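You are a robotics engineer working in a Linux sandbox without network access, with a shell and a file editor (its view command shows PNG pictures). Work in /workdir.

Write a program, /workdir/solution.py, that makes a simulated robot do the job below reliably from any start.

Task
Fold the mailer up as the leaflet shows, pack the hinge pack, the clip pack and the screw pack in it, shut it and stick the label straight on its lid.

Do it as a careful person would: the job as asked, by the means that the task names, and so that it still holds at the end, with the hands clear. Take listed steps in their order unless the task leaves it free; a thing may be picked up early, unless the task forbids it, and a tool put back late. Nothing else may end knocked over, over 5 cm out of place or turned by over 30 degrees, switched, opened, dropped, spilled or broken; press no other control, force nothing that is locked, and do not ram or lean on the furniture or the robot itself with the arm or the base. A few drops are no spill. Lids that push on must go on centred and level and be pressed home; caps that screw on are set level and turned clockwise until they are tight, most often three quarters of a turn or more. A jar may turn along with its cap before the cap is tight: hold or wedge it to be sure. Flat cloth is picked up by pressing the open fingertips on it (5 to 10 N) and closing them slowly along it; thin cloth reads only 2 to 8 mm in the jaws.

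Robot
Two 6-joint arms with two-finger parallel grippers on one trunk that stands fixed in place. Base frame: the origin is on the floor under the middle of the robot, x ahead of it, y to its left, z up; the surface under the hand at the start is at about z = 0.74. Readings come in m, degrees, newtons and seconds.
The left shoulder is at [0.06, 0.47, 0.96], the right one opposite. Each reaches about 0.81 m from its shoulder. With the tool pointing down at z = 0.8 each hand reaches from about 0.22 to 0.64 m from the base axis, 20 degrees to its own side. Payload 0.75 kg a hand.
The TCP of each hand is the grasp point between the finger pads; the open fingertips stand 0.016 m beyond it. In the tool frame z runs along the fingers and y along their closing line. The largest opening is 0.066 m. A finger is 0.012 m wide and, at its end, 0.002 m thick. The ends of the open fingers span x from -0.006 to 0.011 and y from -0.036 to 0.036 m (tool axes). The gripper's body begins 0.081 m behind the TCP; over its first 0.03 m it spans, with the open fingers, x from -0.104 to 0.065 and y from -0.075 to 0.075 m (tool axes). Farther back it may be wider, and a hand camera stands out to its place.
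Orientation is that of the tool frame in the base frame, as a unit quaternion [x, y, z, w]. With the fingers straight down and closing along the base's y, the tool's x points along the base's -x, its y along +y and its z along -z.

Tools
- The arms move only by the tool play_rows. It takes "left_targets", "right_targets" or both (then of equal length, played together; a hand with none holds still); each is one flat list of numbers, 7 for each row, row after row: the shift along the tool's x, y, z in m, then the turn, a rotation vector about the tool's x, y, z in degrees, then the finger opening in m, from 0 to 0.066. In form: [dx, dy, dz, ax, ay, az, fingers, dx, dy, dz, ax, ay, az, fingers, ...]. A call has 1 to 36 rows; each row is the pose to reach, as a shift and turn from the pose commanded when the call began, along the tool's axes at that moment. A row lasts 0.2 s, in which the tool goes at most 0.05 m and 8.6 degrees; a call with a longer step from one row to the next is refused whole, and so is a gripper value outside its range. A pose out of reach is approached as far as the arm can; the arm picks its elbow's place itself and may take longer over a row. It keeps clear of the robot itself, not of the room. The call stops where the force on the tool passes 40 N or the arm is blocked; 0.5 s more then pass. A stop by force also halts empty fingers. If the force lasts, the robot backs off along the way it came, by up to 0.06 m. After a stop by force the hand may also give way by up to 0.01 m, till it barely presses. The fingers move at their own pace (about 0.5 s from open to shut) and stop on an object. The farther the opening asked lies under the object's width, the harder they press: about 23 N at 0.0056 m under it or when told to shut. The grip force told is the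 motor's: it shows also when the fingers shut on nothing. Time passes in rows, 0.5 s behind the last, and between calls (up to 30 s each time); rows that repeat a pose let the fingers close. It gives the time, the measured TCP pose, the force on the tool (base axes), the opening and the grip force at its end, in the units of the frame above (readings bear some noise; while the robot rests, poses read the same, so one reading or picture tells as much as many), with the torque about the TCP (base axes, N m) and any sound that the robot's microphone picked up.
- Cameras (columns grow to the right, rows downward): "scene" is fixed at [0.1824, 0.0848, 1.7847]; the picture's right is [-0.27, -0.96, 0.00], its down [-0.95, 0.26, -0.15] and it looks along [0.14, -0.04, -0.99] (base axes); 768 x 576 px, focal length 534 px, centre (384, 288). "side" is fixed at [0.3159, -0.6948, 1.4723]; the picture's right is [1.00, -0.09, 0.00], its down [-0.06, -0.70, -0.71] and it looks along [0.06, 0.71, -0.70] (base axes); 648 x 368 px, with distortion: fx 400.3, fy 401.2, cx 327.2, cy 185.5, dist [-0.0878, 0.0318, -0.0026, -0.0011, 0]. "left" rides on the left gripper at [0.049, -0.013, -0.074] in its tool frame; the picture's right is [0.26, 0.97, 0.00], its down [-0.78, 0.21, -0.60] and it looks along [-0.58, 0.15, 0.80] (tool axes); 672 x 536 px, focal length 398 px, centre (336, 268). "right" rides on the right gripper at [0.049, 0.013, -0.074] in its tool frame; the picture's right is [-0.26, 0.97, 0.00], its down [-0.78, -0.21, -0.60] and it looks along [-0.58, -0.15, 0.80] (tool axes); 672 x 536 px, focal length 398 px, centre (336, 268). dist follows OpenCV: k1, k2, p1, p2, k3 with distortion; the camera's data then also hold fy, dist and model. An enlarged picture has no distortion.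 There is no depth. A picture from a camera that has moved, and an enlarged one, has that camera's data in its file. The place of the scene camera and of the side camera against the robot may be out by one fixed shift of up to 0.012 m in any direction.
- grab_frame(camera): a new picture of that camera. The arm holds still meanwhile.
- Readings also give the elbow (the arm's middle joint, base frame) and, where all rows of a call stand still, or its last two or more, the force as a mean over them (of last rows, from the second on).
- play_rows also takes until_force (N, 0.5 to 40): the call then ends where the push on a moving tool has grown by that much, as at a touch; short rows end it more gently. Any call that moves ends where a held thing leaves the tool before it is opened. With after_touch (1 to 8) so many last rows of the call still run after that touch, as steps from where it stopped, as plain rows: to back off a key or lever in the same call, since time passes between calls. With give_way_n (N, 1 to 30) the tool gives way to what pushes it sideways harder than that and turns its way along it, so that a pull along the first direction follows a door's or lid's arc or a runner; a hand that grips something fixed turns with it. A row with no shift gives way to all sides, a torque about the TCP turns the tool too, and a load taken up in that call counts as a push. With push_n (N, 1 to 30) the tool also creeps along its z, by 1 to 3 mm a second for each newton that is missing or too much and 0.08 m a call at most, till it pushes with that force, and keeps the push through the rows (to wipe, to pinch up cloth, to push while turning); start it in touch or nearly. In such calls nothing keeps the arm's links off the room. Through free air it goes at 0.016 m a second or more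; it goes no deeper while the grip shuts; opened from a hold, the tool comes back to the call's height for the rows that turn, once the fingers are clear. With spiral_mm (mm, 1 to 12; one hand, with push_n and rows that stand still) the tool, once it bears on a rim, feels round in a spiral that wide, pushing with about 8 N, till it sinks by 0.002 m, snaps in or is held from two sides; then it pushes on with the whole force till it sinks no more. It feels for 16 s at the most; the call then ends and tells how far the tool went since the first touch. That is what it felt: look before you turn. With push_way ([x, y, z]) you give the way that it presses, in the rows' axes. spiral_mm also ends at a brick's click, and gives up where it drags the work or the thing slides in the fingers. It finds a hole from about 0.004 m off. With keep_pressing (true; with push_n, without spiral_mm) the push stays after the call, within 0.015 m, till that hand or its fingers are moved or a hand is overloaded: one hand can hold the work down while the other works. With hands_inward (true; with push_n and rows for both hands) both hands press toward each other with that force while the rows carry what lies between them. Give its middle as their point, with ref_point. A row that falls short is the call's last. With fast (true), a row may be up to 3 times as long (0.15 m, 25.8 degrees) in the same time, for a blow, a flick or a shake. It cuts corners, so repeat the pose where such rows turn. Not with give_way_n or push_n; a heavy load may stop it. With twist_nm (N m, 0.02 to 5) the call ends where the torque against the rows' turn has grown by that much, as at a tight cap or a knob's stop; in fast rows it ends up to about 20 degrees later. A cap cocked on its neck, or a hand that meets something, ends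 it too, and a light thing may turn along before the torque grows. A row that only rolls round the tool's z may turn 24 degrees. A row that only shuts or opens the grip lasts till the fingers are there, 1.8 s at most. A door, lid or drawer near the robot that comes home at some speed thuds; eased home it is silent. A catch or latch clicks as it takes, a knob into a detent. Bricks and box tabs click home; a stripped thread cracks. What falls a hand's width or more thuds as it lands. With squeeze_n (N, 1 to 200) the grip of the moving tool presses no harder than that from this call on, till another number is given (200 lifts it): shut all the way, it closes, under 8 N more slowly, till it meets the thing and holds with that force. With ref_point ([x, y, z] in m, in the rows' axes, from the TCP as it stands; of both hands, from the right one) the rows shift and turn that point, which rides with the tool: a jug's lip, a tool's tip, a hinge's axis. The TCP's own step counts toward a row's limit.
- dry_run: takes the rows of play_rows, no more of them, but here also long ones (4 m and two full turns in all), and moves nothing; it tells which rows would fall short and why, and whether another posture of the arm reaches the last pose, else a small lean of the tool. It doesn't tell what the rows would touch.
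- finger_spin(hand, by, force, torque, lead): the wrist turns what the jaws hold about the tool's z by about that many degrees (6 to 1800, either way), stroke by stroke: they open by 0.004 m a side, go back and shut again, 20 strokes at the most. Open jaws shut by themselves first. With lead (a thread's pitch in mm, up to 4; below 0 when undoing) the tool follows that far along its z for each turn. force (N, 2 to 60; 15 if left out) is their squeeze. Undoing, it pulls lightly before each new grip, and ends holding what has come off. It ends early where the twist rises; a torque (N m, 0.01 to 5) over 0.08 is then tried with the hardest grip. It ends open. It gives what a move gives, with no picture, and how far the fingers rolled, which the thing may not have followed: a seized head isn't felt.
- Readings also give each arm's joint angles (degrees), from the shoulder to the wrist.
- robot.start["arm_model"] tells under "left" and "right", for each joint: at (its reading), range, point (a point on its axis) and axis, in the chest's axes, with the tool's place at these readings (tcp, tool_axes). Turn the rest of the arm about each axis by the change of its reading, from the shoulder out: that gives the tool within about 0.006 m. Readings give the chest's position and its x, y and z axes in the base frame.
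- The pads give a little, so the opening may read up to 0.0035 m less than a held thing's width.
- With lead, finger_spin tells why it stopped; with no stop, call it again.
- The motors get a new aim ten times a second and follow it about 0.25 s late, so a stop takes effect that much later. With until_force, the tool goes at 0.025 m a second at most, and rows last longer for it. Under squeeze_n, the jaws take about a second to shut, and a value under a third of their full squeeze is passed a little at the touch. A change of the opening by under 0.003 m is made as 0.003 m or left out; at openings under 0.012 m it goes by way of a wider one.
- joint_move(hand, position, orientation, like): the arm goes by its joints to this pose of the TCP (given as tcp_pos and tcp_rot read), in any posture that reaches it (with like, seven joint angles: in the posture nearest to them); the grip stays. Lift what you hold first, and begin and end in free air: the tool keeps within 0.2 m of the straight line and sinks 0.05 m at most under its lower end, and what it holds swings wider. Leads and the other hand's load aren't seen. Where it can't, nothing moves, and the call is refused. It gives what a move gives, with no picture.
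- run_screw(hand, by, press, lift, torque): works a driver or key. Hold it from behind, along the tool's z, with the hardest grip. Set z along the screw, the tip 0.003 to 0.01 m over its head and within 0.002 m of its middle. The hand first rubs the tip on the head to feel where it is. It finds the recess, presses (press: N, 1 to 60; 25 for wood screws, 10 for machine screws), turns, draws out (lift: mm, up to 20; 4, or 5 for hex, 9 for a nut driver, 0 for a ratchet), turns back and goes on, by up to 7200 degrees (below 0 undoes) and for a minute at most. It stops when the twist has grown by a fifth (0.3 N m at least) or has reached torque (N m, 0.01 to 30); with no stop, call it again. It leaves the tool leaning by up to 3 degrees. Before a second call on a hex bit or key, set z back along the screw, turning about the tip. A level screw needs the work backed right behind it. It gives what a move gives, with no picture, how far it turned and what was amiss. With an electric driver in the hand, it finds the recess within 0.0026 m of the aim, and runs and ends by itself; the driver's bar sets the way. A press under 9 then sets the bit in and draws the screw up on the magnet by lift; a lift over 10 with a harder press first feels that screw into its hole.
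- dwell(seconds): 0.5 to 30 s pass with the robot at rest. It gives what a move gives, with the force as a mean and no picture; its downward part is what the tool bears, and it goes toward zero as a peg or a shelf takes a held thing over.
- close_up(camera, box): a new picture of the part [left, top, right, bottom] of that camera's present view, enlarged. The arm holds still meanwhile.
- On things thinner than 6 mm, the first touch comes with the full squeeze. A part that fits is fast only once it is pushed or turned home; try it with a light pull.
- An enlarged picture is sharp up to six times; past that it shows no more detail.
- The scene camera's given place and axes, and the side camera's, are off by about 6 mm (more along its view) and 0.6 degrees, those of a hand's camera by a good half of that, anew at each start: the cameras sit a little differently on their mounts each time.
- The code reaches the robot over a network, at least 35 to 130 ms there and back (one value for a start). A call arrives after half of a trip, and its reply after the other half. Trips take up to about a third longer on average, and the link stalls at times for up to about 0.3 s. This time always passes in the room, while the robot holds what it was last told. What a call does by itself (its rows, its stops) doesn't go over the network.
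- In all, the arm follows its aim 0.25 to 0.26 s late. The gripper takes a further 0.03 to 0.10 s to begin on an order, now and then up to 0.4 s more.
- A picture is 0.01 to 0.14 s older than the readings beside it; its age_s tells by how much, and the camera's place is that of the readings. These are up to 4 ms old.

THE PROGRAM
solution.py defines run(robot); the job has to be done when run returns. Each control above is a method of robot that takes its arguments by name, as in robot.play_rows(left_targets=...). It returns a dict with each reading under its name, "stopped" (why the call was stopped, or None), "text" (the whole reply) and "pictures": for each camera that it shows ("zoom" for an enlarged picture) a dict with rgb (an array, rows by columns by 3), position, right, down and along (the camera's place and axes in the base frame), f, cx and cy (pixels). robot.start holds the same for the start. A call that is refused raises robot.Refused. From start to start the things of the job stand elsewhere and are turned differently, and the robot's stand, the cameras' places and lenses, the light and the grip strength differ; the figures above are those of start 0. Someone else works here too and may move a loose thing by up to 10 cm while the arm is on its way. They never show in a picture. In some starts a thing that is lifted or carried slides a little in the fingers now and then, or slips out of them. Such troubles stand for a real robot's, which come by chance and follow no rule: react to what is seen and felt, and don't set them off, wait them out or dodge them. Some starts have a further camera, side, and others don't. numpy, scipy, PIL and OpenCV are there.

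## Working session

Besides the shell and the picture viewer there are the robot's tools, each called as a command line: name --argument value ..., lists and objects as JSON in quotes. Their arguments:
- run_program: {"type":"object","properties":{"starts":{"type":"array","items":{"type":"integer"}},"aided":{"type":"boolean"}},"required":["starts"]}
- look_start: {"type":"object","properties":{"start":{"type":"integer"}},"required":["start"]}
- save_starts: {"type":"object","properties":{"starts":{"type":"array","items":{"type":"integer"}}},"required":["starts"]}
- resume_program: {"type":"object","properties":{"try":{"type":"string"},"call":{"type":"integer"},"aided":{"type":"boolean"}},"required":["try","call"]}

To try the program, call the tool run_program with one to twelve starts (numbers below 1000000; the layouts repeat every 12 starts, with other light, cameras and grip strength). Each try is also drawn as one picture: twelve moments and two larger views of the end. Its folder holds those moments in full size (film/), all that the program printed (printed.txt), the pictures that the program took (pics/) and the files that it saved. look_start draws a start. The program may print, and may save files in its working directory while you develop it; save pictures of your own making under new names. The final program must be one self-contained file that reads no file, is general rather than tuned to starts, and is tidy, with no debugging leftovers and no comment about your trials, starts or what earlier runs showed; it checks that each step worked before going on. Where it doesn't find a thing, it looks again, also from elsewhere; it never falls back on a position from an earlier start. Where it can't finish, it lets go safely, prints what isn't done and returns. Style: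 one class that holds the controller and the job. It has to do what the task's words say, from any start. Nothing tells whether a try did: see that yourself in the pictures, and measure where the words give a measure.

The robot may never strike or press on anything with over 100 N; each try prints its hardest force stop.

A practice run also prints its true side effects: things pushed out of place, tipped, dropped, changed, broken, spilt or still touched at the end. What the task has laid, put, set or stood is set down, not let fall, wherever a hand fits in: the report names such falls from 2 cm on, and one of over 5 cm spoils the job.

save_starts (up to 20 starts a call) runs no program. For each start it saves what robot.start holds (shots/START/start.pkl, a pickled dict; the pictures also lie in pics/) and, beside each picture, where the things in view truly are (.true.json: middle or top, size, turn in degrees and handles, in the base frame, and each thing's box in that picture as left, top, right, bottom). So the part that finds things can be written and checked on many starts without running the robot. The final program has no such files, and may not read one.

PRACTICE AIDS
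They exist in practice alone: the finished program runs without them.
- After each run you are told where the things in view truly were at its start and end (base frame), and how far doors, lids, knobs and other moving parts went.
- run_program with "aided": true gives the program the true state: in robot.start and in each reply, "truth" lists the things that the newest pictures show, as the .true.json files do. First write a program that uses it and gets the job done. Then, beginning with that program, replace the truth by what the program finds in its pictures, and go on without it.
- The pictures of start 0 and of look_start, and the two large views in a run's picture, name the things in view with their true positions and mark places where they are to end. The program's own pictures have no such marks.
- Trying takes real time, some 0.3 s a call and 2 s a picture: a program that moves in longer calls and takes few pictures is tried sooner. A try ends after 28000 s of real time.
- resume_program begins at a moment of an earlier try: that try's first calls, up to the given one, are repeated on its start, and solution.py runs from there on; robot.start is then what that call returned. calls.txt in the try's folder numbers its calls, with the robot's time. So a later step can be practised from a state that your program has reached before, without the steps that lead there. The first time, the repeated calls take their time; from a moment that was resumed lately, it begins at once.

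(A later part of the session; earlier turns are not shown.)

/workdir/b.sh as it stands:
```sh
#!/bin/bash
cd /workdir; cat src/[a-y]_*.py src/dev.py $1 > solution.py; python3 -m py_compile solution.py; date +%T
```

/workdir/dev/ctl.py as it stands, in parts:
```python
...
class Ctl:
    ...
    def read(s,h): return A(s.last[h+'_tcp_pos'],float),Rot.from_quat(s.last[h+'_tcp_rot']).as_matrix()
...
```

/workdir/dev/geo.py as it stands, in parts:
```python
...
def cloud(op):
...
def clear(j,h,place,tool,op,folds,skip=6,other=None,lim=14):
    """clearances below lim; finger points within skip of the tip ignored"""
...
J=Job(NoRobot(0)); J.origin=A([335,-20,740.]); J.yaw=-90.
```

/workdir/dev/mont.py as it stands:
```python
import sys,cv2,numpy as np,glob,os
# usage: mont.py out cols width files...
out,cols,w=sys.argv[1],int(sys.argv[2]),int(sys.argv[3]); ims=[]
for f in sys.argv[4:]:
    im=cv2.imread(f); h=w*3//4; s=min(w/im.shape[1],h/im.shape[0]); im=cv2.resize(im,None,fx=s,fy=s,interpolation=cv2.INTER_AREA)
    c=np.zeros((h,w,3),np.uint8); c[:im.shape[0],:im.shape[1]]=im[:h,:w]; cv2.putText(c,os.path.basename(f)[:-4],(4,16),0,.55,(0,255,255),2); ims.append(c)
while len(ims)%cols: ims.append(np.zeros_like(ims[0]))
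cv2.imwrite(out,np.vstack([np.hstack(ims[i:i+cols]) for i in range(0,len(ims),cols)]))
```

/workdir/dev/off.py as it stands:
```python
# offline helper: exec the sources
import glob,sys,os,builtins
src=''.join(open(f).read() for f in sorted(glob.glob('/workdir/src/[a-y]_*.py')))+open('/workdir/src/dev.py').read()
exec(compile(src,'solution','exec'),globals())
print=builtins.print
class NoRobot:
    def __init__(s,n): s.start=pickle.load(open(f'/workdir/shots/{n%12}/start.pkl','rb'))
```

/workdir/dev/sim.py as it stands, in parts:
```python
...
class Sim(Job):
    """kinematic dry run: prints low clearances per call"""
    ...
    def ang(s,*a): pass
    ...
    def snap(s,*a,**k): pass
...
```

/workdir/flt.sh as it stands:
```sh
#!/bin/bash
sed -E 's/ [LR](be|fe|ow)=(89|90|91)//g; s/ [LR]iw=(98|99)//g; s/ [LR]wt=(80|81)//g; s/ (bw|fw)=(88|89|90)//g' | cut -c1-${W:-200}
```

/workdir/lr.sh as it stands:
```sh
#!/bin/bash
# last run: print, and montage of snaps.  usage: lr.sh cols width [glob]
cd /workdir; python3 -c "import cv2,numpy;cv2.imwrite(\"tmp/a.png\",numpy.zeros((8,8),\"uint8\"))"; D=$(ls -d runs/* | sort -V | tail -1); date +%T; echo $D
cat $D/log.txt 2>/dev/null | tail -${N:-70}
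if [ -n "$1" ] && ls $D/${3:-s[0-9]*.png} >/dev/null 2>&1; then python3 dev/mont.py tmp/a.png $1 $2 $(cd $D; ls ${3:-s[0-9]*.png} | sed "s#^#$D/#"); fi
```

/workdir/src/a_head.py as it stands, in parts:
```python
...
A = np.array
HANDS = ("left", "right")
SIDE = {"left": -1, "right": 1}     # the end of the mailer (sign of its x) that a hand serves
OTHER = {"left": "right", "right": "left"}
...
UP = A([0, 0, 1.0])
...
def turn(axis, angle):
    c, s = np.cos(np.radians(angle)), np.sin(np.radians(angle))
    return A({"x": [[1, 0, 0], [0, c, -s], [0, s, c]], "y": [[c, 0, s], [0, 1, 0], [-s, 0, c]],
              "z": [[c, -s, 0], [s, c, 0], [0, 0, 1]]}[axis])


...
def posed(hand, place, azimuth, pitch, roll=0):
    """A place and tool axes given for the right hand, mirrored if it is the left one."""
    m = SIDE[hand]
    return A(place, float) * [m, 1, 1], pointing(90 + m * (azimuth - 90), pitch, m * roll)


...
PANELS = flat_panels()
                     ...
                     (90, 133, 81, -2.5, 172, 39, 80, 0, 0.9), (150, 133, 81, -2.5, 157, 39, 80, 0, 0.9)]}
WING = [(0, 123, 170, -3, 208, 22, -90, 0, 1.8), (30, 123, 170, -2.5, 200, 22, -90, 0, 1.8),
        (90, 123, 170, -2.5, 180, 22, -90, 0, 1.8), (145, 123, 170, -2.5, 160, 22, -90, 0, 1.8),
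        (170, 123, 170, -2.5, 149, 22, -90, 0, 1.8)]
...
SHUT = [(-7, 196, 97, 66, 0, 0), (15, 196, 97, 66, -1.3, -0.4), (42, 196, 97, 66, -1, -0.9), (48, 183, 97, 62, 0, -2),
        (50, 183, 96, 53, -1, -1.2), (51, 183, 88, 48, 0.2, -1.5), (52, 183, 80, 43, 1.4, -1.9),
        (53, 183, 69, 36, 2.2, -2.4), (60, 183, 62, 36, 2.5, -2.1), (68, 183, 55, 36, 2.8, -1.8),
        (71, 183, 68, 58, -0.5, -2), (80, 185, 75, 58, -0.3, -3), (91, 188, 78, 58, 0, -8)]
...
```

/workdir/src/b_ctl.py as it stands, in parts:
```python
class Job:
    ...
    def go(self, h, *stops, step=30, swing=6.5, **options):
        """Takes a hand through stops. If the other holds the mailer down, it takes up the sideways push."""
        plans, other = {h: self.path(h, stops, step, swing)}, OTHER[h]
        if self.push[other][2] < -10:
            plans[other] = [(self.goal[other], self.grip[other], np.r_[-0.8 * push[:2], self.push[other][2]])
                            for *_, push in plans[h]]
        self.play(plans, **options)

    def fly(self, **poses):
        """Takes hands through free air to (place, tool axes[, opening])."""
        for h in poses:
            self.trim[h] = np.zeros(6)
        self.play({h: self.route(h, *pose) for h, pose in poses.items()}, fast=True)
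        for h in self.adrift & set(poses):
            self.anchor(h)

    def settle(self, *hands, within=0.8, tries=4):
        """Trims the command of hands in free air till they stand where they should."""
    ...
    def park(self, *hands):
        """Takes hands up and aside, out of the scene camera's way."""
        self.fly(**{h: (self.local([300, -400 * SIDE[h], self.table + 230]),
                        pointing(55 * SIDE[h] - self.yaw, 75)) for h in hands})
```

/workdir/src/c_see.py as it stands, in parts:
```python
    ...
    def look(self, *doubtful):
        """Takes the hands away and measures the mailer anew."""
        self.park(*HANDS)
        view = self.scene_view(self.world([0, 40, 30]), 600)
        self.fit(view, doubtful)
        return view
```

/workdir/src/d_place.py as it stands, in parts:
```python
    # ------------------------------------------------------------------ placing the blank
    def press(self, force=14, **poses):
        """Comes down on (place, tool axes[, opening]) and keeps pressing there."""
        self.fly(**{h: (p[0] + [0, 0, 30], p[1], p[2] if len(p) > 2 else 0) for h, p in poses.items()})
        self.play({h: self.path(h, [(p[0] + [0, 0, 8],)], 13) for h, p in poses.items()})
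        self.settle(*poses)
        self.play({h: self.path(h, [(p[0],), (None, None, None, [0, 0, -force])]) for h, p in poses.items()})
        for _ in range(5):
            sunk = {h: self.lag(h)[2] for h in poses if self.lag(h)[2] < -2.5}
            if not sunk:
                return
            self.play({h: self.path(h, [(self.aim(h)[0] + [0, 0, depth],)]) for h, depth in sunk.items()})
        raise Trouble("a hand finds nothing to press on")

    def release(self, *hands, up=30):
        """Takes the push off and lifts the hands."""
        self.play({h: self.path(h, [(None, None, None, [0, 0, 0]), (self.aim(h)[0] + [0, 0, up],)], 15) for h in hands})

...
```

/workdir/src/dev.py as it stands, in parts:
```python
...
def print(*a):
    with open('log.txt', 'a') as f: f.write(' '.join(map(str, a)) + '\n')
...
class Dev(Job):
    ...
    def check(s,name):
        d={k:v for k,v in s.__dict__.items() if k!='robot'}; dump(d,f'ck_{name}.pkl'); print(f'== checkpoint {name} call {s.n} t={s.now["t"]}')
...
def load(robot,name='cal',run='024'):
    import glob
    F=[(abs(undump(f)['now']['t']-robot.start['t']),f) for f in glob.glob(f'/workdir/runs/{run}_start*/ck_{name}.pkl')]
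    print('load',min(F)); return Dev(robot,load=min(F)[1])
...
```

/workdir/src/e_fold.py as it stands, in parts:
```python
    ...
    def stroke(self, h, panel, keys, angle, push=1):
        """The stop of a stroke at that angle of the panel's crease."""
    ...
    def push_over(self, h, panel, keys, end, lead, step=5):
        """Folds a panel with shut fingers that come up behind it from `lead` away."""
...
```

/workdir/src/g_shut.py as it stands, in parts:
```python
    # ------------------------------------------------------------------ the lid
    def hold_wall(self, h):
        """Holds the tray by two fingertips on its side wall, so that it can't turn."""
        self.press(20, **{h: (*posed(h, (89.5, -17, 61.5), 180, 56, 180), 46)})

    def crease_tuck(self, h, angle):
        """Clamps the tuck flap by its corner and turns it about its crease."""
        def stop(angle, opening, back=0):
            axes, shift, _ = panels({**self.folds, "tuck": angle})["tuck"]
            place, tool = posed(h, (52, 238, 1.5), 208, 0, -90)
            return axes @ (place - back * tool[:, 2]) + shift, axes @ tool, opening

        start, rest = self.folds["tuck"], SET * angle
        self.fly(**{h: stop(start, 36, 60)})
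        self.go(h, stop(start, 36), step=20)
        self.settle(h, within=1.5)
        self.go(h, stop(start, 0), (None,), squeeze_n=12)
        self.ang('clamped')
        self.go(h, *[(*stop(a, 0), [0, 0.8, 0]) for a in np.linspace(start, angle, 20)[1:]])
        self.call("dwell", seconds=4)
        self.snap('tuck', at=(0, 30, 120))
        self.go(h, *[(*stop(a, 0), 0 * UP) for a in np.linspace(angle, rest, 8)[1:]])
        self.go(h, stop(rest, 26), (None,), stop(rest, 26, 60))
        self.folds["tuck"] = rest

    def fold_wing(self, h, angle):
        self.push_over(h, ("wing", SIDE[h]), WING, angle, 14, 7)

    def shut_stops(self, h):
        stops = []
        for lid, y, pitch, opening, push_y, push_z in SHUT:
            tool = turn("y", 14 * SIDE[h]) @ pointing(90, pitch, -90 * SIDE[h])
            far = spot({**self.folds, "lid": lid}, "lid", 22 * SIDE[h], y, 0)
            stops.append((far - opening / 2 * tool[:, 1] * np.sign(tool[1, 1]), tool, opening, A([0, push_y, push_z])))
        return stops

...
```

```bash
cd /workdir && cat > tmp/h1.py <<'E'
exec(open('/workdir/dev/geo.py').read())
import sys
F={k:90. for k in list(PANELS)[1:] if k not in('lid','tuck') and k[0]!='wing'}; F.update({'lid':10,'tuck':0,('wing',-1):0,('wing',1):0})
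J.origin=A([380,40,740.]); J.folds=F
for w in HANDS:
    h=OTHER[w]; m=SIDE[w]
    work=[(J.stroke(w,('wing',m),WING,a)[:2],a) for a in (0,60,110,160)]
    WP=cKDTree(np.vstack([cloud(0)[0][::2]@t.T+p for (p,t),a in work]))
    res=[]
    for x,y,az,pitch,roll in product((0,25),(-25,-10),(150,165,180),(55,65,75),(-120,-90,-60,60,90,120)):
        p,t=posed(h,(-x,y,3),az,pitch,roll)
        c,q=clear(J,h,p,t,0,{**F,('wing',-m):97},skip=14,lim=30)
        if q is None: continue
        for k in ('table','sing'): c.pop(k,0)
        d=WP.query(cloud(0)[0][::2]@t.T+p)[0].min()
        res.append((min([v[0] for v in c.values()]+[d-15,q[4]-15]),x,y,az,pitch,roll,round(d),q.round(),c))
    res.sort(key=lambda r:-r[0]); print('holder',h)
    for r in res[:8]: print(r)
E
time python3 tmp/h1.py
```

```text
holder right
(1.8, 0, -10, 150, 75, -120, 20, array([  59.,   53.,   65.,    0.,   47., -122.]), {'front': (5.6, 'f+69'), 'back': (29.1, 'cam'), 'lid': (1.8, 'cam'), 'tuck': (24.5, 'body'), 'frontER': (18.9, 'rail'), 'wingR': (2.3, 'rail'), 'outerR': (17.0, 'rail'), 'topR': (17.4, 'rail'), 'innerR': (17.9, 'rail')})
(0.5, 0, -25, 180, 75, -90, 23, array([  57.,   53.,   65.,   11.,   50., -129.]), {'front': (0.5, 'f+63'), 'back': (23.1, 'cam'), 'lid': (2.7, 'cam'), 'tuck': (13.2, 'body'), 'frontER': (21.0, 'rail'), 'wingR': (3.4, 'rail'), 'outerR': (18.7, 'rail'), 'topR': (18.7, 'rail'), 'innerR': (20.1, 'rail')})
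(-1.0, 0, -10, 150, 65, -60, 30, array([ 59.,  48.,  78.,   1.,  29., -62.]), {'front': (-1.0, 'f+54'), 'lid': (-0.4, 'rail'), 'tuck': (15.9, 'rail'), 'frontER': (8.4, 'cam'), 'backER': (21.4, 'cam'), 'wingR': (-0.8, 'cam'), 'outerR': (3.3, 'cam'), 'topR': (0.2, 'cam'), 'innerR': (0.2, 'cam')})
(-1.0, 0, -10, 150, 75, -90, 15, array([ 59.,  53.,  65.,   0.,  47., -92.]), {'front': (-1.0, 'f+60'), 'lid': (-0.8, 'cam'), 'tuck': (13.8, 'body'), 'frontER': (21.4, 'rail'), 'wingR': (5.6, 'cam'), 'outerR': (18.9, 'rail'), 'topR': (18.7, 'rail'), 'innerR': (18.7, 'rail')})
(-1.0, 25, -25, 180, 65, -120, 20, array([  56.,   53.,   69.,   22.,   40., -168.]), {'front': (-1.0, 'f-51'), 'back': (24.5, 'rail'), 'lid': (0.7, 'cam'), 'tuck': (3.6, 'body'), 'frontER': (7.9, 'rail'), 'backER': (22.7, 'rail'), 'wingR': (-0.5, 'rail'), 'outerR': (4.8, 'rail'), 'topR': (-0.4, 'rail'), 'innerR': (-1.0, 'rail'), 'joint': (7.1, 5)})
(-1.1, 0, -10, 150, 65, -90, 35, array([ 59.,  48.,  78.,   1.,  29., -92.]), {'front': (-1.1, 'f+69'), 'lid': (7.9, 'cam'), 'tuck': (21.6, 'rail'), 'frontER': (5.5, 'rail'), 'backER': (22.2, 'cam'), 'wingR': (-0.7, 'cam'), 'outerR': (2.3, 'rail'), 'topR': (3.1, 'rail'), 'innerR': (5.3, 'rail')})
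(-1.1, 25, -10, 150, 65, -90, 14, array([ 60.,  52.,  70.,  -0.,  33., -90.]), {'front': (-1.1, 'f+69'), 'lid': (7.9, 'cam'), 'tuck': (21.6, 'rail'), 'frontER': (14.5, 'rail'), 'wingR': (14.6, 'cam'), 'outerR': (15.9, 'rail'), 'topR': (9.5, 'rail'), 'innerR': (9.5, 'rail')})
(-1.2, 0, -25, 150, 75, -90, 22, array([ 60.,  52.,  68.,  -0.,  45., -90.]), {'front': (-1.2, 'f+48'), 'lid': (14.0, 'cam'), 'tuck': (26.3, 'rail'), 'frontER': (20.9, 'rail'), 'wingR': (3.8, 'cam'), 'outerR': (19.0, 'rail'), 'topR': (19.4, 'rail'), 'innerR': (19.9, 'rail')})
holder left
(1.8, 0, -10, 150, 75, -120, 21, array([  54.,   42.,   88.,    3.,   35., -128.]), {'front': (5.6, 'f-69'), 'back': (29.1, 'cam'), 'lid': (1.8, 'cam'), 'tuck': (24.5, 'body'), 'frontEL': (18.9, 'rail'), 'wingL': (2.3, 'rail'), 'outerL': (17.0, 'rail'), 'topL': (17.4, 'rail'), 'innerL': (17.9, 'rail')})
(0.5, 0, -25, 180, 75, -90, 24, array([  52.,   42.,   88.,   15.,   39., -139.]), {'front': (0.5, 'f-63'), 'back': (23.1, 'cam'), 'lid': (2.7, 'cam'), 'tuck': (13.2, 'body'), 'frontEL': (21.0, 'rail'), 'wingL': (3.4, 'rail'), 'outerL': (18.7, 'rail'), 'topL': (18.7, 'rail'), 'innerL': (20.1, 'rail')})
(-1.0, 0, -10, 150, 65, -60, 35, array([ 53.,  39.,  98.,   9.,  19., -75.]), {'front': (-1.0, 'f-54'), 'lid': (-0.4, 'rail'), 'tuck': (15.9, 'rail'), 'frontEL': (8.4, 'cam'), 'backEL': (21.4, 'cam'), 'wingL': (-0.8, 'cam'), 'outerL': (3.3, 'cam'), 'topL': (0.2, 'cam'), 'innerL': (0.2, 'cam')})
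(-1.0, 0, -10, 150, 75, -90, 17, array([ 54.,  42.,  88.,   3.,  35., -98.]), {'front': (-1.0, 'f-60'), 'lid': (-0.8, 'cam'), 'tuck': (13.8, 'body'), 'frontEL': (21.4, 'rail'), 'wingL': (5.6, 'cam'), 'outerL': (18.9, 'rail'), 'topL': (18.7, 'rail'), 'innerL': (18.7, 'rail')})
(-1.1, 0, -10, 150, 65, -90, 39, array([  53.,   39.,   98.,    9.,   19., -105.]), {'front': (-1.1, 'f-69'), 'lid': (7.9, 'cam'), 'tuck': (21.6, 'rail'), 'frontEL': (5.5, 'rail'), 'backEL': (22.2, 'cam'), 'wingL': (-0.7, 'cam'), 'outerL': (2.3, 'rail'), 'topL': (3.1, 'rail'), 'innerL': (5.3, 'rail')})
(-1.1, 25, -10, 150, 65, -90, 18, array([  55.,   41.,   93.,    6.,   21., -100.]), {'front': (-1.1, 'f-69'), 'lid': (7.9, 'cam'), 'tuck': (21.6, 'rail'), 'frontEL': (14.5, 'rail'), 'wingL': (14.6, 'cam'), 'outerL': (15.9, 'rail'), 'topL': (9.5, 'rail'), 'innerL': (9.5, 'rail')})
(-1.2, 0, -25, 150, 75, -90, 24, array([ 55.,  40.,  91.,   2.,  34., -96.]), {'front': (-1.2, 'f-48'), 'lid': (14.0, 'cam'), 'tuck': (26.3, 'rail'), 'frontEL': (20.9, 'rail'), 'wingL': (3.8, 'cam'), 'outerL': (19.0, 'rail'), 'topL': (19.4, 'rail'), 'innerL': (19.9, 'rail')})
(-1.2, 25, -25, 165, 65, -60, 21, array([  54.,   41.,   93.,   22.,   24., -100.]), {'front': (-1.2, 'f-60'), 'back': (28.6, 'cam'), 'lid': (9.8, 'rail'), 'tuck': (19.2, 'rail'), 'frontEL': (26.6, 'rail'), 'wingL': (11.1, 'cam'), 'outerL': (26.9, 'rail'), 'topL': (20.8, 'cam'), 'innerL': (20.8, 'cam')})
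real	0m6.171s
user	0m6.091s
sys	0m0.079s
```

```bash
cd /workdir && cat > tmp/h1.py <<'E'
exec(open('/workdir/dev/geo.py').read())
import sys
F={k:90. for k in list(PANELS)[1:] if k not in('lid','tuck') and k[0]!='wing'}; F.update({'lid':10,'tuck':0,('wing',-1):0,('wing',1):0})
J.origin=A([380,20,740.]); J.folds=F
for w in HANDS:
    h=OTHER[w]; m=SIDE[w]
    work=[(J.stroke(w,('wing',m),WING,a)[:2],a) for a in (0,60,110,160)]
    WP=cKDTree(np.vstack([cloud(0)[0][::2]@t.T+p for (p,t),a in work]))
    res=[]
    for x,y,op,lean,az,roll in product((-15,0,15),(-34,),(36,50),(0,12,24),(90,70,110),(-90,90)):
        p,t=posed(h,(-x,y,3),az,90,roll); t=turn('y',lean*SIDE[h])@t
        p=p-op/2*t[:,1]*np.sign(t[1,1])
        c,q=clear(J,h,p,t,op,{**F,('wing',-m):97},skip=14,lim=30)
        if q is None: continue
        for k in ('table','sing'): c.pop(k,0)
        d=WP.query(cloud(op)[0][::2]@t.T+p)[0].min()
        res.append((min([v[0]+8*(k=='front') for k,v in c.items()]+[d-12,q[4]-15]),x,y,op,lean,az,roll,round(d),q.round(),{k:v for k,v in c.items() if v[0]<22}))
    res.sort(key=lambda r:-r[0]); print('holder',h)
    for r in res[:8]: print(r)
E
time python3 tmp/h1.py
```

```text
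holder right
(22.5, -15, -34, 50, 0, 90, 90, 45, array([ 61.,  52.,  65.,  -0.,  63., 151.]), {'front': (19.8, 'f+15')})
(np.float64(22.161861419850737), 0, -34, 50, 0, 90, 90, 34, array([ 62.,  55.,  59.,  -0.,  66., 152.]), {'front': (19.8, 'f+15')})
(20.4, 0, -34, 50, 12, 90, 90, 49, array([ 60.,  48.,  75.,   8.,  47., 144.]), {'front': (19.8, 'f+15'), 'wingR': (20.4, 'rail')})
(19.6, 15, -34, 50, 12, 90, 90, 39, array([ 60.,  50.,  70.,   8.,  49., 146.]), {'front': (19.8, 'f+15'), 'outerR': (19.6, 'd405'), 'topR': (19.6, 'd405'), 'innerR': (21.1, 'd405')})
(15.6, -15, -34, 36, 0, 90, 90, 40, array([ 60.,  53.,  64.,  -0.,  64., 150.]), {'front': (15.9, 'f-15'), 'lid': (15.6, 'rail')})
(15.6, 0, -34, 36, 0, 90, 90, 30, array([ 61.,  56.,  58.,  -0.,  67., 151.]), {'front': (15.9, 'f-15'), 'lid': (15.6, 'rail')})
(15.4, 0, -34, 36, 12, 90, 90, 44, array([ 59.,  49.,  74.,   8.,  48., 144.]), {'front': (15.9, 'f-15'), 'lid': (15.4, 'rail'), 'wingR': (20.4, 'rail')})
(15.4, 15, -34, 36, 12, 90, 90, 34, array([ 60.,  51.,  69.,   8.,  50., 145.]), {'front': (15.9, 'f-15'), 'lid': (15.4, 'rail'), 'outerR': (19.6, 'd405'), 'topR': (19.6, 'd405'), 'innerR': (21.1, 'd405')})
holder left
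(22.5, -15, -34, 50, 0, 90, 90, 45, array([ 59.,  46.,  78.,  -0.,  56., 149.]), {'front': (19.8, 'f-15')})
(np.float64(21.906337459293425), 0, -34, 50, 0, 90, 90, 34, array([ 60.,  48.,  73.,  -0.,  58., 150.]), {'front': (19.8, 'f-15')})
(20.4, 0, -34, 50, 12, 90, 90, 49, array([ 57.,  42.,  86.,  10.,  42., 140.]), {'front': (19.8, 'f-15'), 'wingL': (20.4, 'rail')})
(19.6, 15, -34, 50, 12, 90, 90, 39, array([ 58.,  44.,  82.,   9.,  44., 142.]), {'front': (19.8, 'f-15'), 'outerL': (19.6, 'd405'), 'topL': (19.6, 'd405'), 'innerL': (21.1, 'd405')})
(15.6, -15, -34, 36, 0, 90, 90, 40, array([ 58.,  46.,  77.,  -0.,  57., 148.]), {'front': (15.9, 'f+15'), 'lid': (15.6, 'rail')})
(15.6, 0, -34, 36, 0, 90, 90, 30, array([ 59.,  49.,  72.,  -0.,  59., 149.]), {'front': (15.9, 'f+15'), 'lid': (15.6, 'rail')})
(15.4, 0, -34, 36, 12, 90, 90, 44, array([ 56.,  43.,  85.,  10.,  42., 140.]), {'front': (15.9, 'f+15'), 'lid': (15.4, 'rail'), 'wingL': (20.4, 'rail')})
(15.4, 15, -34, 36, 12, 90, 90, 34, array([ 57.,  45.,  81.,   9.,  44., 141.]), {'front': (15.9, 'f+15'), 'lid': (15.4, 'rail'), 'outerL': (19.6, 'd405'), 'topL': (19.6, 'd405'), 'innerL': (21.1, 'd405')})
real	0m3.268s
user	0m3.301s
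sys	0m0.091s
```

```bash
cd /workdir && python3 - <<'E'
import re
p='src/g_shut.py'; s=open(p).read()
a=s.index('    def hold_wall'); b=s.index('    def crease_tuck')
s=s[:a]+'''    def hold_wall(self, h):
        """Holds the tray down by the top of its side wall, clear of the lid's way."""
        self.press(15, inward=[-1.3 * SIDE[h], 0, 0], **{h: posed(h, (92.5, -20, 59), 180, 58, -90)})

    def hold_floor(self, h):
        """Holds the tray down by its floor, with the fingers astride the front wall."""
        place, tool = posed(h, (0, -66, 3), 90, 90, 90)
        tool = turn("y", 7 * SIDE[h]) @ tool
        self.fly(**{h: (place + 80 * UP, tool, 56)})
        self.go(h, (place + 30 * UP,), step=20)
        self.press(22, **{h: (place, tool, 56)})

'''+s[b:]
open(p,'w').write(s)
p='src/d_place.py'; s=open(p).read()
s=s.replace('def press(self, force=14, **poses):','def press(self, force=14, inward=0, **poses):')
s=s.replace('(None, None, None, [0, 0, -force])]) for h, p in poses.items()})','(None, None, None, inward - force * UP)]) for h, p in poses.items()})')
open(p,'w').write(s)
p='src/a_head.py'; s=open(p).read()
a=s.index('WING = ['); b=s.index('NUDGE =')
s=s[:a]+s[a:b].replace('123, 170','122, 160')+s[b:]
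open(p,'w').write(s)
p='src/b_ctl.py'; s=open(p).read()
s=s.replace('''np.r_[-0.8 * push[:2], self.push[other][2]])''','''self.push[other] + 0.8 * (self.push[h] - push) * [1, 1, 0])''')
open(p,'w').write(s)
E
cat > tmp/s5.py <<'E'
exec(open('/workdir/dev/sim.py').read())
F={k:90. for k in list(PANELS)[1:] if k not in('lid','tuck') and k[0]!='wing'}
s=Sim(380,F); s.origin[1]=40; s.lim=12
s.hold_wall('right'); s.crease_tuck('left',116); print('--'); s.release('right'); s.folds['lid']=8; s.hold_floor('right'); s.fold_wing('left',160); s.release('right',up=80); s.park(*HANDS); print('--')
s.hold_floor('left'); s.fold_wing('right',160); s.release('left',up=80); s.park(*HANDS); print('--')
s.hold_wall('right')
for h in HANDS:
    o=(*posed(OTHER[h],(92.5,-20,59),180,58,-90),0)
    print(h)
    for k,st in zip(SHUT,s.shut_stops(h)):
        tau=np.interp(k[0],[50,51,52,53,68,90],[66,80,95,110,110,88]); f={**s.folds,'lid':max(0,k[0]),'tuck':tau}
        c,q=clear(s,h,st[0],st[1],st[2],f,other=o,skip=0); print('  ',k[0],None if q is None else q.round(),c,'|',clear(s,OTHER[h],*o,f,skip=0,lim=8)[0])
E
python3 tmp/s5.py
```

```text
press:838<hold_wall:1214<<module>:4 r:wingR=8.6(cam,2/2) r:joint=6(5,2/2) [  45.   30.  102.   44.   32. -169.]
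press:840<hold_wall:1214<<module>:4 r:wingR=8.5(cam,1/5) r:joint=4(5,1/5) [  45.   31.  102.   46.   31. -171.]
go<crease_tuck:1235<<module>:4 l:tuck=-0.2(f-15,1/2) [ 27.  25. 103.  80.  53.  63.] [  45.   31.  102.   46.   31. -171.]
go<crease_tuck:1237<<module>:4 l:tuck=-1.5(f-21,4/19) [  35.   43.  123.  152.   90. -107.] [  45.   31.  102.   46.   31. -171.]
--
release:850<<module>:4 r:wingR=8.5(cam,1/6) r:joint=4(5,1/6) [  45.   27.  101.   41.   35. -165.]
fly<hold_floor:1220<<module>:4 r:joint=5(5,3/26) r:tuck=-1.5(f+87,26/26) [ 62.  46.  61.   4.  67. 151.]
go<hold_floor:1221<<module>:4 r:tuck=-1.4(rail,2/3) [ 62.  50.  63.   4.  61. 151.]
fly<press:837<hold_floor:1222 r:tuck=4.8(rail,1/2) [ 62.  50.  63.   4.  61. 151.]
go<swing:936<fold:957 l:lid=10.0(f+15,26/26) [ 37.  28. 126. 145.  46. 106.] [ 62.  53.  63.   4.  57. 150.]
go<fold:962<fold:18 l:lid=10.0(f+15,1/10) [ 22.  32. 118.  97.  60. 123.] [ 62.  53.  63.   4.  57. 150.]
release:850<<module>:4 r:tuck=-1.5(rail,9/12) [ 62.  46.  61.   4.  67. 151.]
fly<park:537<<module>:4 r:tuck=9.8(f+72,1/16) [  7. -26. 131.  12.  66. -52.] [  7. -26. 131.  12.  66. -52.]
--
fly<hold_floor:1220<<module>:5 l:tuck=-1.5(f-87,14/14) [ 58.  33.  86.   5.  56. 145.]
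go<hold_floor:1221<<module>:5 l:tuck=-1.4(rail,2/3) [ 58.  38.  88.   5.  49. 145.]
fly<press:837<hold_floor:1222 l:tuck=4.8(rail,1/2) [ 58.  38.  88.   5.  49. 145.]
go<swing:936<fold:957 r:lid=10.0(f-15,26/26) [ 47.  33. 114. 154.  37. 105.] [ 58.  41.  88.   5.  45. 144.]
go<fold:962<fold:18 r:lid=10.0(f-15,1/10) [ 33.  36. 109. 104.  54. 127.] [ 58.  41.  88.   5.  45. 144.]
release:850<<module>:5 l:tuck=-1.5(rail,9/12) [ 58.  33.  86.   5.  56. 145.]
fly<park:537<<module>:5 l:tuck=9.7(f-72,1/16) [  7. -26. 131.  12.  66. -52.] [  7. -26. 131.  12.  66. -52.]
--
press:838<hold_wall:1214<<module>:6 r:joint=6(5,2/2) [  45.   30.  102.   44.   32. -169.]
press:840<hold_wall:1214<<module>:6 r:tuck=11.8(rail,1/5) r:joint=4(5,1/5) [  45.   31.  102.   46.   31. -171.]
left
   -7 [ 43.  37.  66.  16.  73. -52.] {'lid': (10.6, 'f+0'), 'tuck': (7.4, 'f-33')} | {'frontER': (5.4, 'f+0'), 'outerR': (1.7, 'f+3'), 'topR': (-0.4, 'f+0'), 'innerR': (1.2, 'f-0'), 'joint': (4.0, 5)}
   15 [ 46.  32.  75.  16.  68. -50.] {'lid': (-0.3, 'f+0'), 'tuck': (7.2, 'f+12')} | {'frontER': (5.4, 'f+0'), 'outerR': (1.7, 'f+3'), 'topR': (-0.4, 'f+0'), 'innerR': (1.2, 'f-0'), 'joint': (4.0, 5)}
   42 [ 49.  29.  85.  16.  62. -49.] {'lid': (-0.8, 'f+0'), 'tuck': (10.9, 'f-0')} | {'frontER': (5.4, 'f+0'), 'wingR': (7.1, 'f-3'), 'outerR': (1.7, 'f+3'), 'topR': (-0.4, 'f+0'), 'innerR': (1.2, 'f-0'), 'joint': (4.0, 5)}
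   48 [ 48.  31.  85.  17.  60. -50.] {'lid': (-0.9, 'f+0'), 'tuck': (2.3, 'f-0')} | {'frontER': (5.4, 'f+0'), 'wingR': (6.3, 'f-0'), 'outerR': (1.7, 'f+3'), 'topR': (-0.4, 'f+0'), 'innerR': (1.2, 'f-0'), 'joint': (4.0, 5)}
   50 [ 49.  31.  85.  16.  59. -50.] {'lid': (-0.9, 'f+0'), 'tuck': (-1.4, 'f-0')} | {'frontER': (5.4, 'f+0'), 'wingR': (6.1, 'f-0'), 'outerR': (1.7, 'f+3'), 'topR': (-0.4, 'f+0'), 'innerR': (1.2, 'f-0'), 'joint': (4.0, 5)}
   51 [ 51.  28.  90.   9.  50. -44.] {'lid': (-0.9, 'f+0'), 'tuck': (-1.4, 'f-0')} | {'frontER': (5.4, 'f+0'), 'wingR': (6.0, 'f-0'), 'outerR': (1.7, 'f+3'), 'topR': (-0.4, 'f+0'), 'innerR': (1.2, 'f-0'), 'joint': (4.0, 5)}
   52 [ 54.  26.  95.  -0.  41. -34.] {'lid': (-0.9, 'f+0'), 'tuck': (-0.6, 'f-0')} | {'frontER': (5.4, 'f+0'), 'wingR': (5.9, 'f-0'), 'outerR': (1.7, 'f+3'), 'topR': (-0.4, 'f+0'), 'innerR': (1.2, 'f-0'), 'joint': (4.0, 5)}
   53 [ 59.  25. 101. -20.  33. -14.] {'lid': (-1.0, 'f+0'), 'tuck': (-1.5, 'f-0')} | {'frontER': (5.4, 'f+0'), 'wingR': (5.8, 'f-0'), 'outerR': (1.7, 'f+3'), 'topR': (-0.4, 'f+0'), 'innerR': (1.2, 'f-0'), 'joint': (4.0, 5)}
   60 [ 62.  26. 104. -39.  30.   6.] {'lid': (-1.0, 'f+0'), 'tuck': (-1.5, 'f-0'), 'hand': (12.7, 'd405')} | {'lid': (6.9, 'f-30'), 'frontER': (5.4, 'f+0'), 'wingR': (5.1, 'f-0'), 'outerR': (1.7, 'f+3'), 'topR': (-0.4, 'f+0'), 'innerR': (1.2, 'f-0'), 'joint': (4.0, 5)}
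   68 [ 66.  28. 107. -58.  31.  28.] {'front': (8.8, 'f-3'), 'lid': (-1.1, 'f+0'), 'tuck': (-1.5, 'f-0'), 'hand': (9.8, 'd405')} | {'lid': (5.3, 'f-21'), 'frontER': (5.4, 'f+0'), 'wingR': (4.1, 'f-0'), 'outerR': (1.7, 'f+3'), 'topR': (-0.4, 'f+0'), 'innerR': (1.2, 'f-0'), 'joint': (4.0, 5)}
   71 [ 62.  26. 105. -27.  29.  -4.] {'lid': (-1.1, 'f+0'), 'hand': (9.2, 'd405')} | {'lid': (4.8, 'f-18'), 'frontER': (5.4, 'f+0'), 'wingR': (3.8, 'f-0'), 'outerR': (1.7, 'f+3'), 'topR': (-0.4, 'f+0'), 'innerR': (1.2, 'f-0'), 'joint': (4.0, 5)}
   80 [ 59.  27. 103. -11.  31. -20.] {'lid': (-1.2, 'f+0'), 'hand': (7.9, 'd405')} | {'lid': (3.2, 'f-6'), 'frontER': (5.4, 'f+0'), 'wingR': (2.7, 'f-0'), 'outerR': (1.7, 'f+3'), 'topR': (-0.4, 'f+0'), 'innerR': (1.2, 'f-0'), 'joint': (4.0, 5)}
   91 [ 58.  29. 102.  -6.  31. -26.] {'lid': (-1.2, 'f+0'), 'hand': (10.0, 'd405')} | {'lid': (4.3, 'f-0'), 'frontER': (5.4, 'f+0'), 'wingR': (4.3, 'f-0'), 'outerR': (1.7, 'f+3'), 'topR': (-0.4, 'f+0'), 'innerR': (1.2, 'f-0'), 'joint': (4.0, 5)}
right
   -7 [ 49.  54.  34.  14.  86. -42.] {'lid': (10.6, 'f-0'), 'tuck': (7.4, 'f+33')} | {'frontEL': (5.4, 'f-0'), 'outerL': (1.7, 'f-3'), 'topL': (-0.4, 'f-0'), 'innerL': (1.2, 'f-0'), 'joint': (2.7, 5)}
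   15 [ 52.  46.  49.  14.  78. -42.] {'lid': (-0.3, 'f-0'), 'tuck': (7.2, 'f-12')} | {'frontEL': (5.4, 'f-0'), 'outerL': (1.7, 'f-3'), 'topL': (-0.4, 'f-0'), 'innerL': (1.2, 'f-0'), 'joint': (2.7, 5)}
   42 [ 55.  42.  62.  15.  70. -41.] {'lid': (-0.8, 'f-0'), 'tuck': (10.9, 'f+0')} | {'frontEL': (5.4, 'f-0'), 'wingL': (7.1, 'f+3'), 'outerL': (1.7, 'f-3'), 'topL': (-0.4, 'f-0'), 'innerL': (1.2, 'f-0'), 'joint': (2.7, 5)}
   48 [ 54.  43.  62.  15.  68. -41.] {'lid': (-0.9, 'f-0'), 'tuck': (2.3, 'f+0')} | {'frontEL': (5.4, 'f-0'), 'wingL': (6.3, 'f+0'), 'outerL': (1.7, 'f-3'), 'topL': (-0.4, 'f-0'), 'innerL': (1.2, 'f-0'), 'joint': (2.7, 5)}
   50 [ 54.  43.  62.  14.  67. -41.] {'lid': (-0.9, 'f-0'), 'tuck': (-1.4, 'f+0')} | {'frontEL': (5.4, 'f-0'), 'wingL': (6.1, 'f+0'), 'outerL': (1.7, 'f-3'), 'topL': (-0.4, 'f-0'), 'innerL': (1.2, 'f-0'), 'joint': (2.7, 5)}
   51 [ 57.  40.  69.   7.  58. -36.] {'lid': (-0.9, 'f-0'), 'tuck': (-1.4, 'f+0')} | {'frontEL': (5.4, 'f-0'), 'wingL': (6.0, 'f+0'), 'outerL': (1.7, 'f-3'), 'topL': (-0.4, 'f-0'), 'innerL': (1.2, 'f-0'), 'joint': (2.7, 5)}
   52 [ 60.  38.  74.  -2.  51. -28.] {'lid': (-0.9, 'f-0'), 'tuck': (-0.6, 'f+0')} | {'frontEL': (5.4, 'f-0'), 'wingL': (5.9, 'f+0'), 'outerL': (1.7, 'f-3'), 'topL': (-0.4, 'f-0'), 'innerL': (1.2, 'f-0'), 'joint': (2.7, 5)}
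   53 [ 63.  36.  80. -19.  43. -13.] {'lid': (-1.0, 'f-0'), 'tuck': (-1.5, 'f+0')} | {'frontEL': (5.4, 'f-0'), 'wingL': (5.8, 'f+0'), 'outerL': (1.7, 'f-3'), 'topL': (-0.4, 'f-0'), 'innerL': (1.2, 'f-0'), 'joint': (2.7, 5)}
   60 [ 67.  37.  84. -33.  40.   2.] {'lid': (-1.0, 'f-0'), 'tuck': (-1.5, 'f+0'), 'hand': (12.7, 'd405')} | {'lid': (6.9, 'f+30'), 'frontEL': (5.4, 'f-0'), 'wingL': (5.1, 'f+0'), 'outerL': (1.7, 'f-3'), 'topL': (-0.4, 'f-0'), 'innerL': (1.2, 'f-0'), 'joint': (2.7, 5)}
   68 [ 70.  38.  87. -47.  40.  17.] {'front': (8.8, 'f+3'), 'lid': (-1.1, 'f-0'), 'tuck': (-1.5, 'f+0'), 'hand': (9.8, 'd405')} | {'lid': (5.3, 'f+21'), 'frontEL': (5.4, 'f-0'), 'wingL': (4.1, 'f+0'), 'outerL': (1.7, 'f-3'), 'topL': (-0.4, 'f-0'), 'innerL': (1.2, 'f-0'), 'joint': (2.7, 5)}
   71 [ 66.  37.  84. -23.  39.  -5.] {'lid': (-1.1, 'f-0'), 'hand': (9.2, 'd405')} | {'lid': (4.8, 'f+18'), 'frontEL': (5.4, 'f-0'), 'wingL': (3.8, 'f+0'), 'outerL': (1.7, 'f-3'), 'topL': (-0.4, 'f-0'), 'innerL': (1.2, 'f-0'), 'joint': (2.7, 5)}
   80 [ 64.  38.  82. -11.  41. -17.] {'lid': (-1.2, 'f-0'), 'hand': (7.9, 'd405')} | {'lid': (3.2, 'f+6'), 'frontEL': (5.4, 'f-0'), 'wingL': (2.7, 'f+0'), 'outerL': (1.7, 'f-3'), 'topL': (-0.4, 'f-0'), 'innerL': (1.2, 'f-0'), 'joint': (2.7, 5)}
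   91 [ 63.  39.  82.  -7.  41. -21.] {'lid': (-1.2, 'f-0'), 'hand': (10.0, 'd405')} | {'lid': (4.3, 'f+0'), 'frontEL': (5.4, 'f-0'), 'wingL': (4.3, 'f+0'), 'outerL': (1.7, 'f-3'), 'topL': (-0.4, 'f-0'), 'innerL': (1.2, 'f-0'), 'joint': (2.7, 5)}
```

```bash
cd /workdir && python3 - <<'E'
p='src/g_shut.py'; s=open(p).read()
a=s.index('    def hold_wall'); b=s.index('    def crease_tuck')
s=s[:a]+'''    def hold_wall(self, h):
        """Holds the tray down by the top of its side wall, clear of the lid's way."""
        self.press(15, inward=[-1.3 * SIDE[h], 0, 0], **{h: posed(h, (92.5, -20, 59), 172, 57, -85)})

    def crease_wing(self, h, angle):
        """Pushes a wing over while the other hand, astride the front wall, presses on the floor."""
        holder, stops = OTHER[h], []
        for y, z, pitch in ((-69, 85, 68), (-69, 25, 70), (-67, 13, 86), (-66, 3, 90)):
            place, tool = posed(holder, (0, y, z), 90, pitch, 90)
            stops.append((place, turn("y", 7 * SIDE[holder]) @ tool, 56))
        self.fly(**{holder: stops[0]})
        self.settle(holder, within=3)
        self.go(holder, *stops[1:3], step=15)
        self.settle(holder, within=1.5)
        self.go(holder, stops[3], (None, None, None, -22 * UP), step=6)
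        self.ang('held')
        self.push_over(h, ("wing", SIDE[h]), WING, angle, 14, 7)
        self.go(holder, (None, None, None, 0 * UP), *stops[2::-1], step=15)

'''+s[b:]
a=s.index('    def fold_wing'); b=s.index('    def shut_stops')
s=s[:a]+s[b:]
open(p,'w').write(s)
E
cat > tmp/s5.py <<'E'
exec(open('/workdir/dev/sim.py').read())
F={k:90. for k in list(PANELS)[1:] if k not in('lid','tuck') and k[0]!='wing'}
s=Sim(380,F); s.origin[1]=40; s.lim=12
s.hold_wall('right'); s.crease_tuck('left',116); print('--'); s.release('right'); s.folds['lid']=8; s.crease_wing('left',160); s.park(*HANDS); print('--')
s.crease_wing('right',160); s.park(*HANDS); print('--')
s.hold_wall('left')
E
python3 tmp/s5.py
cat > dev/e28.py <<'E'
def main(robot):
    j=load(robot,'packed','065'); s=self=j
    j.trace=1; j.hold_wall('right'); j.ang('held')
    j.crease_tuck('left',116); j.snap('tucked',at=(0,30,80)); j.trace=0; j.release('right',up=50); j.look('lid'); j.check('tuck')
    j.trace=1; j.crease_wing('left',160); j.trace=0; j.look(); j.check('wingL')
    j.trace=1; j.crease_wing('right',160); j.trace=0; j.look(); j.check('wingR')
E
./b.sh dev/e28.py
```

```text
press:840<hold_wall:1214<<module>:4 r:wingR=11.4(cam,1/5) r:outerR=11.5(f+15,1/5) r:topR=11.5(f+15,1/5) [  47.   29.  105.   48.   25. -161.]
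go<crease_tuck:1242<<module>:4 l:tuck=-0.2(f-15,1/2) [ 27.  25. 103.  80.  53.  63.] [  47.   29.  105.   48.   25. -161.]
go<crease_tuck:1244<<module>:4 l:tuck=-1.5(f-21,4/19) [  35.   43.  123.  152.   90. -107.] [  47.   29.  105.   48.   25. -161.]
--
release:850<<module>:4 r:wingR=11.4(cam,1/6) r:outerR=11.5(f+15,1/6) r:topR=11.5(f+15,1/6) [  47.   26.  105.   42.   28. -154.]
fly<crease_wing:1222<<module>:4 r:joint=1(5,25/26) [ 71.  41.  74. -23.  54. 174.]
go<crease_wing:1224<<module>:4 r:joint=0(5,2/7) r:front=3.4(f+27,4/7) [ 64.  51.  66.  -1.  55. 154.]
go<swing:936<fold:957 l:lid=10.0(f+15,26/26) [ 37.  28. 126. 145.  46. 106.] [ 62.  53.  63.   4.  57. 150.]
go<fold:962<fold:18 l:lid=10.0(f+15,1/10) [ 22.  32. 118.  97.  60. 123.] [ 62.  53.  63.   4.  57. 150.]
go<crease_wing:1229<<module>:4 r:front=3.4(f+27,10/14) r:joint=0(5,10/14) [ 71.  41.  74. -23.  54. 174.]
fly<park:537<<module>:4 r:joint=1(5,1/16) [  7. -26. 131.  12.  66. -52.] [  7. -26. 131.  12.  66. -52.]
--
10:19:49Traceback (most recent call last):
  File "/workdir/tmp/s5.py", line 5, in <module>
    s.crease_wing('right',160); s.park(*HANDS); print('--')
    ~~~~~~~~~~~~~^^^^^^^^^^^^^
  File "solution", line 1222, in crease_wing
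  File "solution", line 517, in fly
  File "solution", line 454, in route
Trouble: the left hand cannot reach [311.  40. 825.]
```

resume_program --try "065_start4" --call 545 --aided true

```text
start 4: the program ran to its end; ended at 822 s after 22 calls; force stops 0; side effects: none; picture: runs/069_start4/film.png
truly, at the start (base frame, m): mailer middle [0.445, 0.052, 0.741], turned 132.0 degrees; hinge pack middle [0.326, 0.297, 0.748], turned 48.0 degrees; mailer inside top [0.442, 0.049, 0.743], turned 132.0 degrees; clip pack middle [0.466, 0.257, 0.748], turned -32.0 degrees; screw pack middle [0.52, 0.369, 0.748], turned -151.0 degrees; label middle [0.499, -0.4, 0.815], turned -89.0 degrees; mailer right inner wall middle [0.32, 0.191, 0.741], turned to 0.0 degrees (shut 90.0, open 0.0); mailer right wall top middle [0.34, 0.169, 0.741], turned to 0.0 degrees (shut 90.0, open 0.0); mailer lid middle [0.324, -0.056, 0.741], turned to -0.0 degrees (shut 90.0, open 0.0); mailer right outer wall middle [0.361, 0.146, 0.741], turned to -0.0 degrees (shut 90.0, open 0.0); mailer back wall middle [0.384, -0.002, 0.741], turned to -0.0 degrees (shut 90.0, open 0.0); mailer right front ear middle [0.425, 0.194, 0.741], turned to -0.0 degrees (shut 90.0, open 0.0); mailer left lid wing middle [0.395, -0.136, 0.741], turned to 0.0 degrees (shut 90.0, open 0.0); mailer tuck flap middle [0.268, -0.107, 0.741], turned to -0.0 degrees (shut 90.0, open 0.0); mailer left back ear middle [0.464, -0.09, 0.741], turned to 0.0 degrees (shut 90.0, open 0.0); mailer right lid wing middle [0.252, 0.023, 0.741], turned to 0.0 degrees (shut 90.0, open 0.0)
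truly, at the end (base frame, m): mailer middle [0.381, 0.046, 0.741], turned -91.0 degrees; hinge pack middle [0.386, -0.002, 0.751], turned 2.0 degrees; mailer inside top [0.385, 0.046, 0.743], turned -91.0 degrees; clip pack middle [0.391, 0.097, 0.751], turned 179.0 degrees; screw pack middle [0.385, 0.049, 0.751], turned 179.0 degrees; label middle [0.499, -0.4, 0.815], turned -89.0 degrees; label feeder middle [0.539, -0.399, 0.777], turned -89.0 degrees; mailer left lid wing middle [0.435, 0.151, 0.85], turned to 10.0 degrees (shut 90.0, open 0.0); mailer left wall top middle [0.383, 0.141, 0.797], turned to 80.8 degrees (shut 90.0, open 0.0); mailer left front ear middle [0.353, 0.141, 0.768], turned to 89.5 degrees (shut 90.0, open 0.0); mailer left outer wall middle [0.383, 0.144, 0.769], turned to 89.6 degrees (shut 90.0, open 0.0); mailer left inner wall middle [0.383, 0.137, 0.771], turned to 98.4 degrees (shut 90.0, open 0.0); mailer right lid wing middle [0.434, -0.063, 0.85], turned to 0.1 degrees (shut 90.0, open 0.0); mailer tuck flap middle [0.415, 0.045, 0.911], turned to 65.7 degrees (shut 90.0, open 0.0); mailer right wall top middle [0.379, -0.05, 0.797], turned to 82.0 degrees (shut 90.0, open 0.0); mailer lid middle [0.436, 0.044, 0.849], turned to -0.0 degrees (shut 90.0, open 0.0)
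truly, parts that move: mailer right inner wall turns from 90 (shut) to 0 (open) degrees: 0 at the start, 0 to 98.7 on the way, 97.2 at the end; mailer right wall top turns from 90 (shut) to 0 (open) degrees: 0 at the start, 0 to 82 on the way, 82 at the end; mailer lid turns from 90 (shut) to 0 (open) degrees: -0 at the start, -1.8 to -0 on the way, -0 at the end; mailer right outer wall turns from 90 (shut) to 0 (open) degrees: -0 at the start, -0 to 90 on the way, 89.5 at the end; mailer back wall turns from 90 (shut) to 0 (open) degrees: -0 at the start, -0 to 89.5 on the way, 89.5 at the end; mailer right front ear turns from 90 (shut) to 0 (open) degrees: -0 at the start, -0 to 89.6 on the way, 89.5 at the end; mailer left lid wing turns from 90 (shut) to 0 (open) degrees: 0 at the start, 0 to 10 on the way, 10 at the end; mailer tuck flap turns from 90 (shut) to 0 (open) degrees: -0 at the start, -0 to 114.5 on the way, 65.7 at the end
```

```bash
cd /workdir && N=90 ./lr.sh 3 560 | ./flt.sh
```

```text
10:21:05
runs/069_start4
load (0.10000000000002274, '/workdir/runs/065_start4/ck_packed.pkl')
   547 t=790.9 r p=[ 92.  -20.5  65.9] e=[-0.5 -0.5 -1.1] F=[0. 0. 0.] op=0
   548 t=791.7 r p=[ 93.7 -20.4  65.7] e=[ 1.2 -0.4 -1.3] F=[0. 0. 0.] op=0
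   549 t=792.5 r p=[ 92.3 -18.2  68.1] e=[-0.2  1.8  1.1] F=[0. 0. 0.] op=0
   550 t=793.2 r p=[ 92.2 -19.9  67.1] e=[-0.3  0.1  0.1] F=[0. 0. 0.] op=0
   551 t=794.8 r p=[ 93.2 -21.1  57. ] e=[ 0.7 -1.1 -2. ] F=[ -1.3   0.  -15. ] op=0
  ## held box [-5.  2.  2.] 0 tilt 0 
   554 t=798.9 l p=[-51.6  56.3 184. ] e=[ 0.4 -1.7 -1.4] F=[0. 0. 0.] op=35 | r p=[ 93.2 -21.2  57. ] e=[ 0.7 -1.2 -2. ] F=[ -1.3   0.  -15. ] op=0
   555 t=799.7 l p=[-51.4  58.7 186. ] e=[0.6 0.6 0.6] F=[0. 0. 0.] op=35 | r p=[ 93.1 -21.2  57. ] e=[ 0.6 -1.2 -2. ] F=[ -1.3   0.  -15. ] op=0
   556 t=802.6 l p=[-51.5  59.8 185.7] e=[0.5 1.7 0.3] F=[0. 0. 0.] op=2 | r p=[ 93.2 -21.2  57. ] e=[ 0.7 -1.2 -2. ] F=[ -1.3   0.  -15. ] op=0
  ## clamped box [-4.  1.  1.] 0 tilt 0  Llidwing=10 lid=-2 tuckflap=1
   558 t=807.1 l p=[-51.   35.4 152.4] e=[1.  0.6 2.4] F=[0.  0.8 0. ] op=2 | r p=[ 93.6 -21.4  56.9] e=[ 1.1 -1.4 -2.1] F=[ -1.3  -0.6 -15. ] op=0
  ## tuck box [-5.  2.  1.] 0 tilt 0  Llidwing=10 tuckflap=114
   561 t=815.1 l p=[-51.   34.5 170.5] e=[1.  0.2 0.8] F=[0. 0. 0.] op=2 | r p=[ 93.2 -21.4  56.9] e=[ 0.7 -1.4 -2.1] F=[ -1.3   0.  -15. ] op=0
   562 t=816.9 l p=[-103.6    9.   182.7] e=[1.4 0.9 2.6] F=[0. 0. 0.] op=26 | r p=[ 93.2 -21.5  56.8] e=[ 0.7 -1.5 -2.2] F=[ -1.3   0.  -15. ] op=0
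  ## tucked box [-5.  2.  1.] 0 tilt 0  Llidwing=10 Riw=97 Rwt=82 tuckflap=66
  ## lid box [-5.  2.  1.] 1 tilt 0  Llidwing=10 Rwt=82 tuckflap=66
     fit 0.753 [379.2  40.9] -92.0 front=91 back=89 tuck=70(66) frontEL=89(90) frontER=90 backEL=89 backER=90 wingL=13(10) outerL=90(90) outerR=90 topL=90(81) topR=90(82) innerL=90(98) innerR=90
== checkpoint tuck call 567 t=821.6
Traceback (most recent call last):
  File "solution.py", line 1336, in run
    try: main(robot)
         ~~~~^^^^^^^
  File "solution.py", line 1371, in main
    j.trace=1; j.crease_wing('left',160); j.trace=0; j.look(); j.check('wingL')
               ~~~~~~~~~~~~~^^^^^^^^^^^^
  File "solution.py", line 1222, in crease_wing
    self.fly(**{holder: stops[0]})
    ~~~~~~~~^^^^^^^^^^^^^^^^^^^^^^
  File "solution.py", line 517, in fly
    self.play({h: self.route(h, *pose) for h, pose in poses.items()}, fast=True)
                  ~~~~~~~~~~^^^^^^^^^^
  File "solution.py", line 454, in route
    raise Trouble(f"the {h} hand cannot reach {np.round(self.world(place))}")
<run_path>.Trouble: the right hand cannot reach [310.  43. 825.]
```

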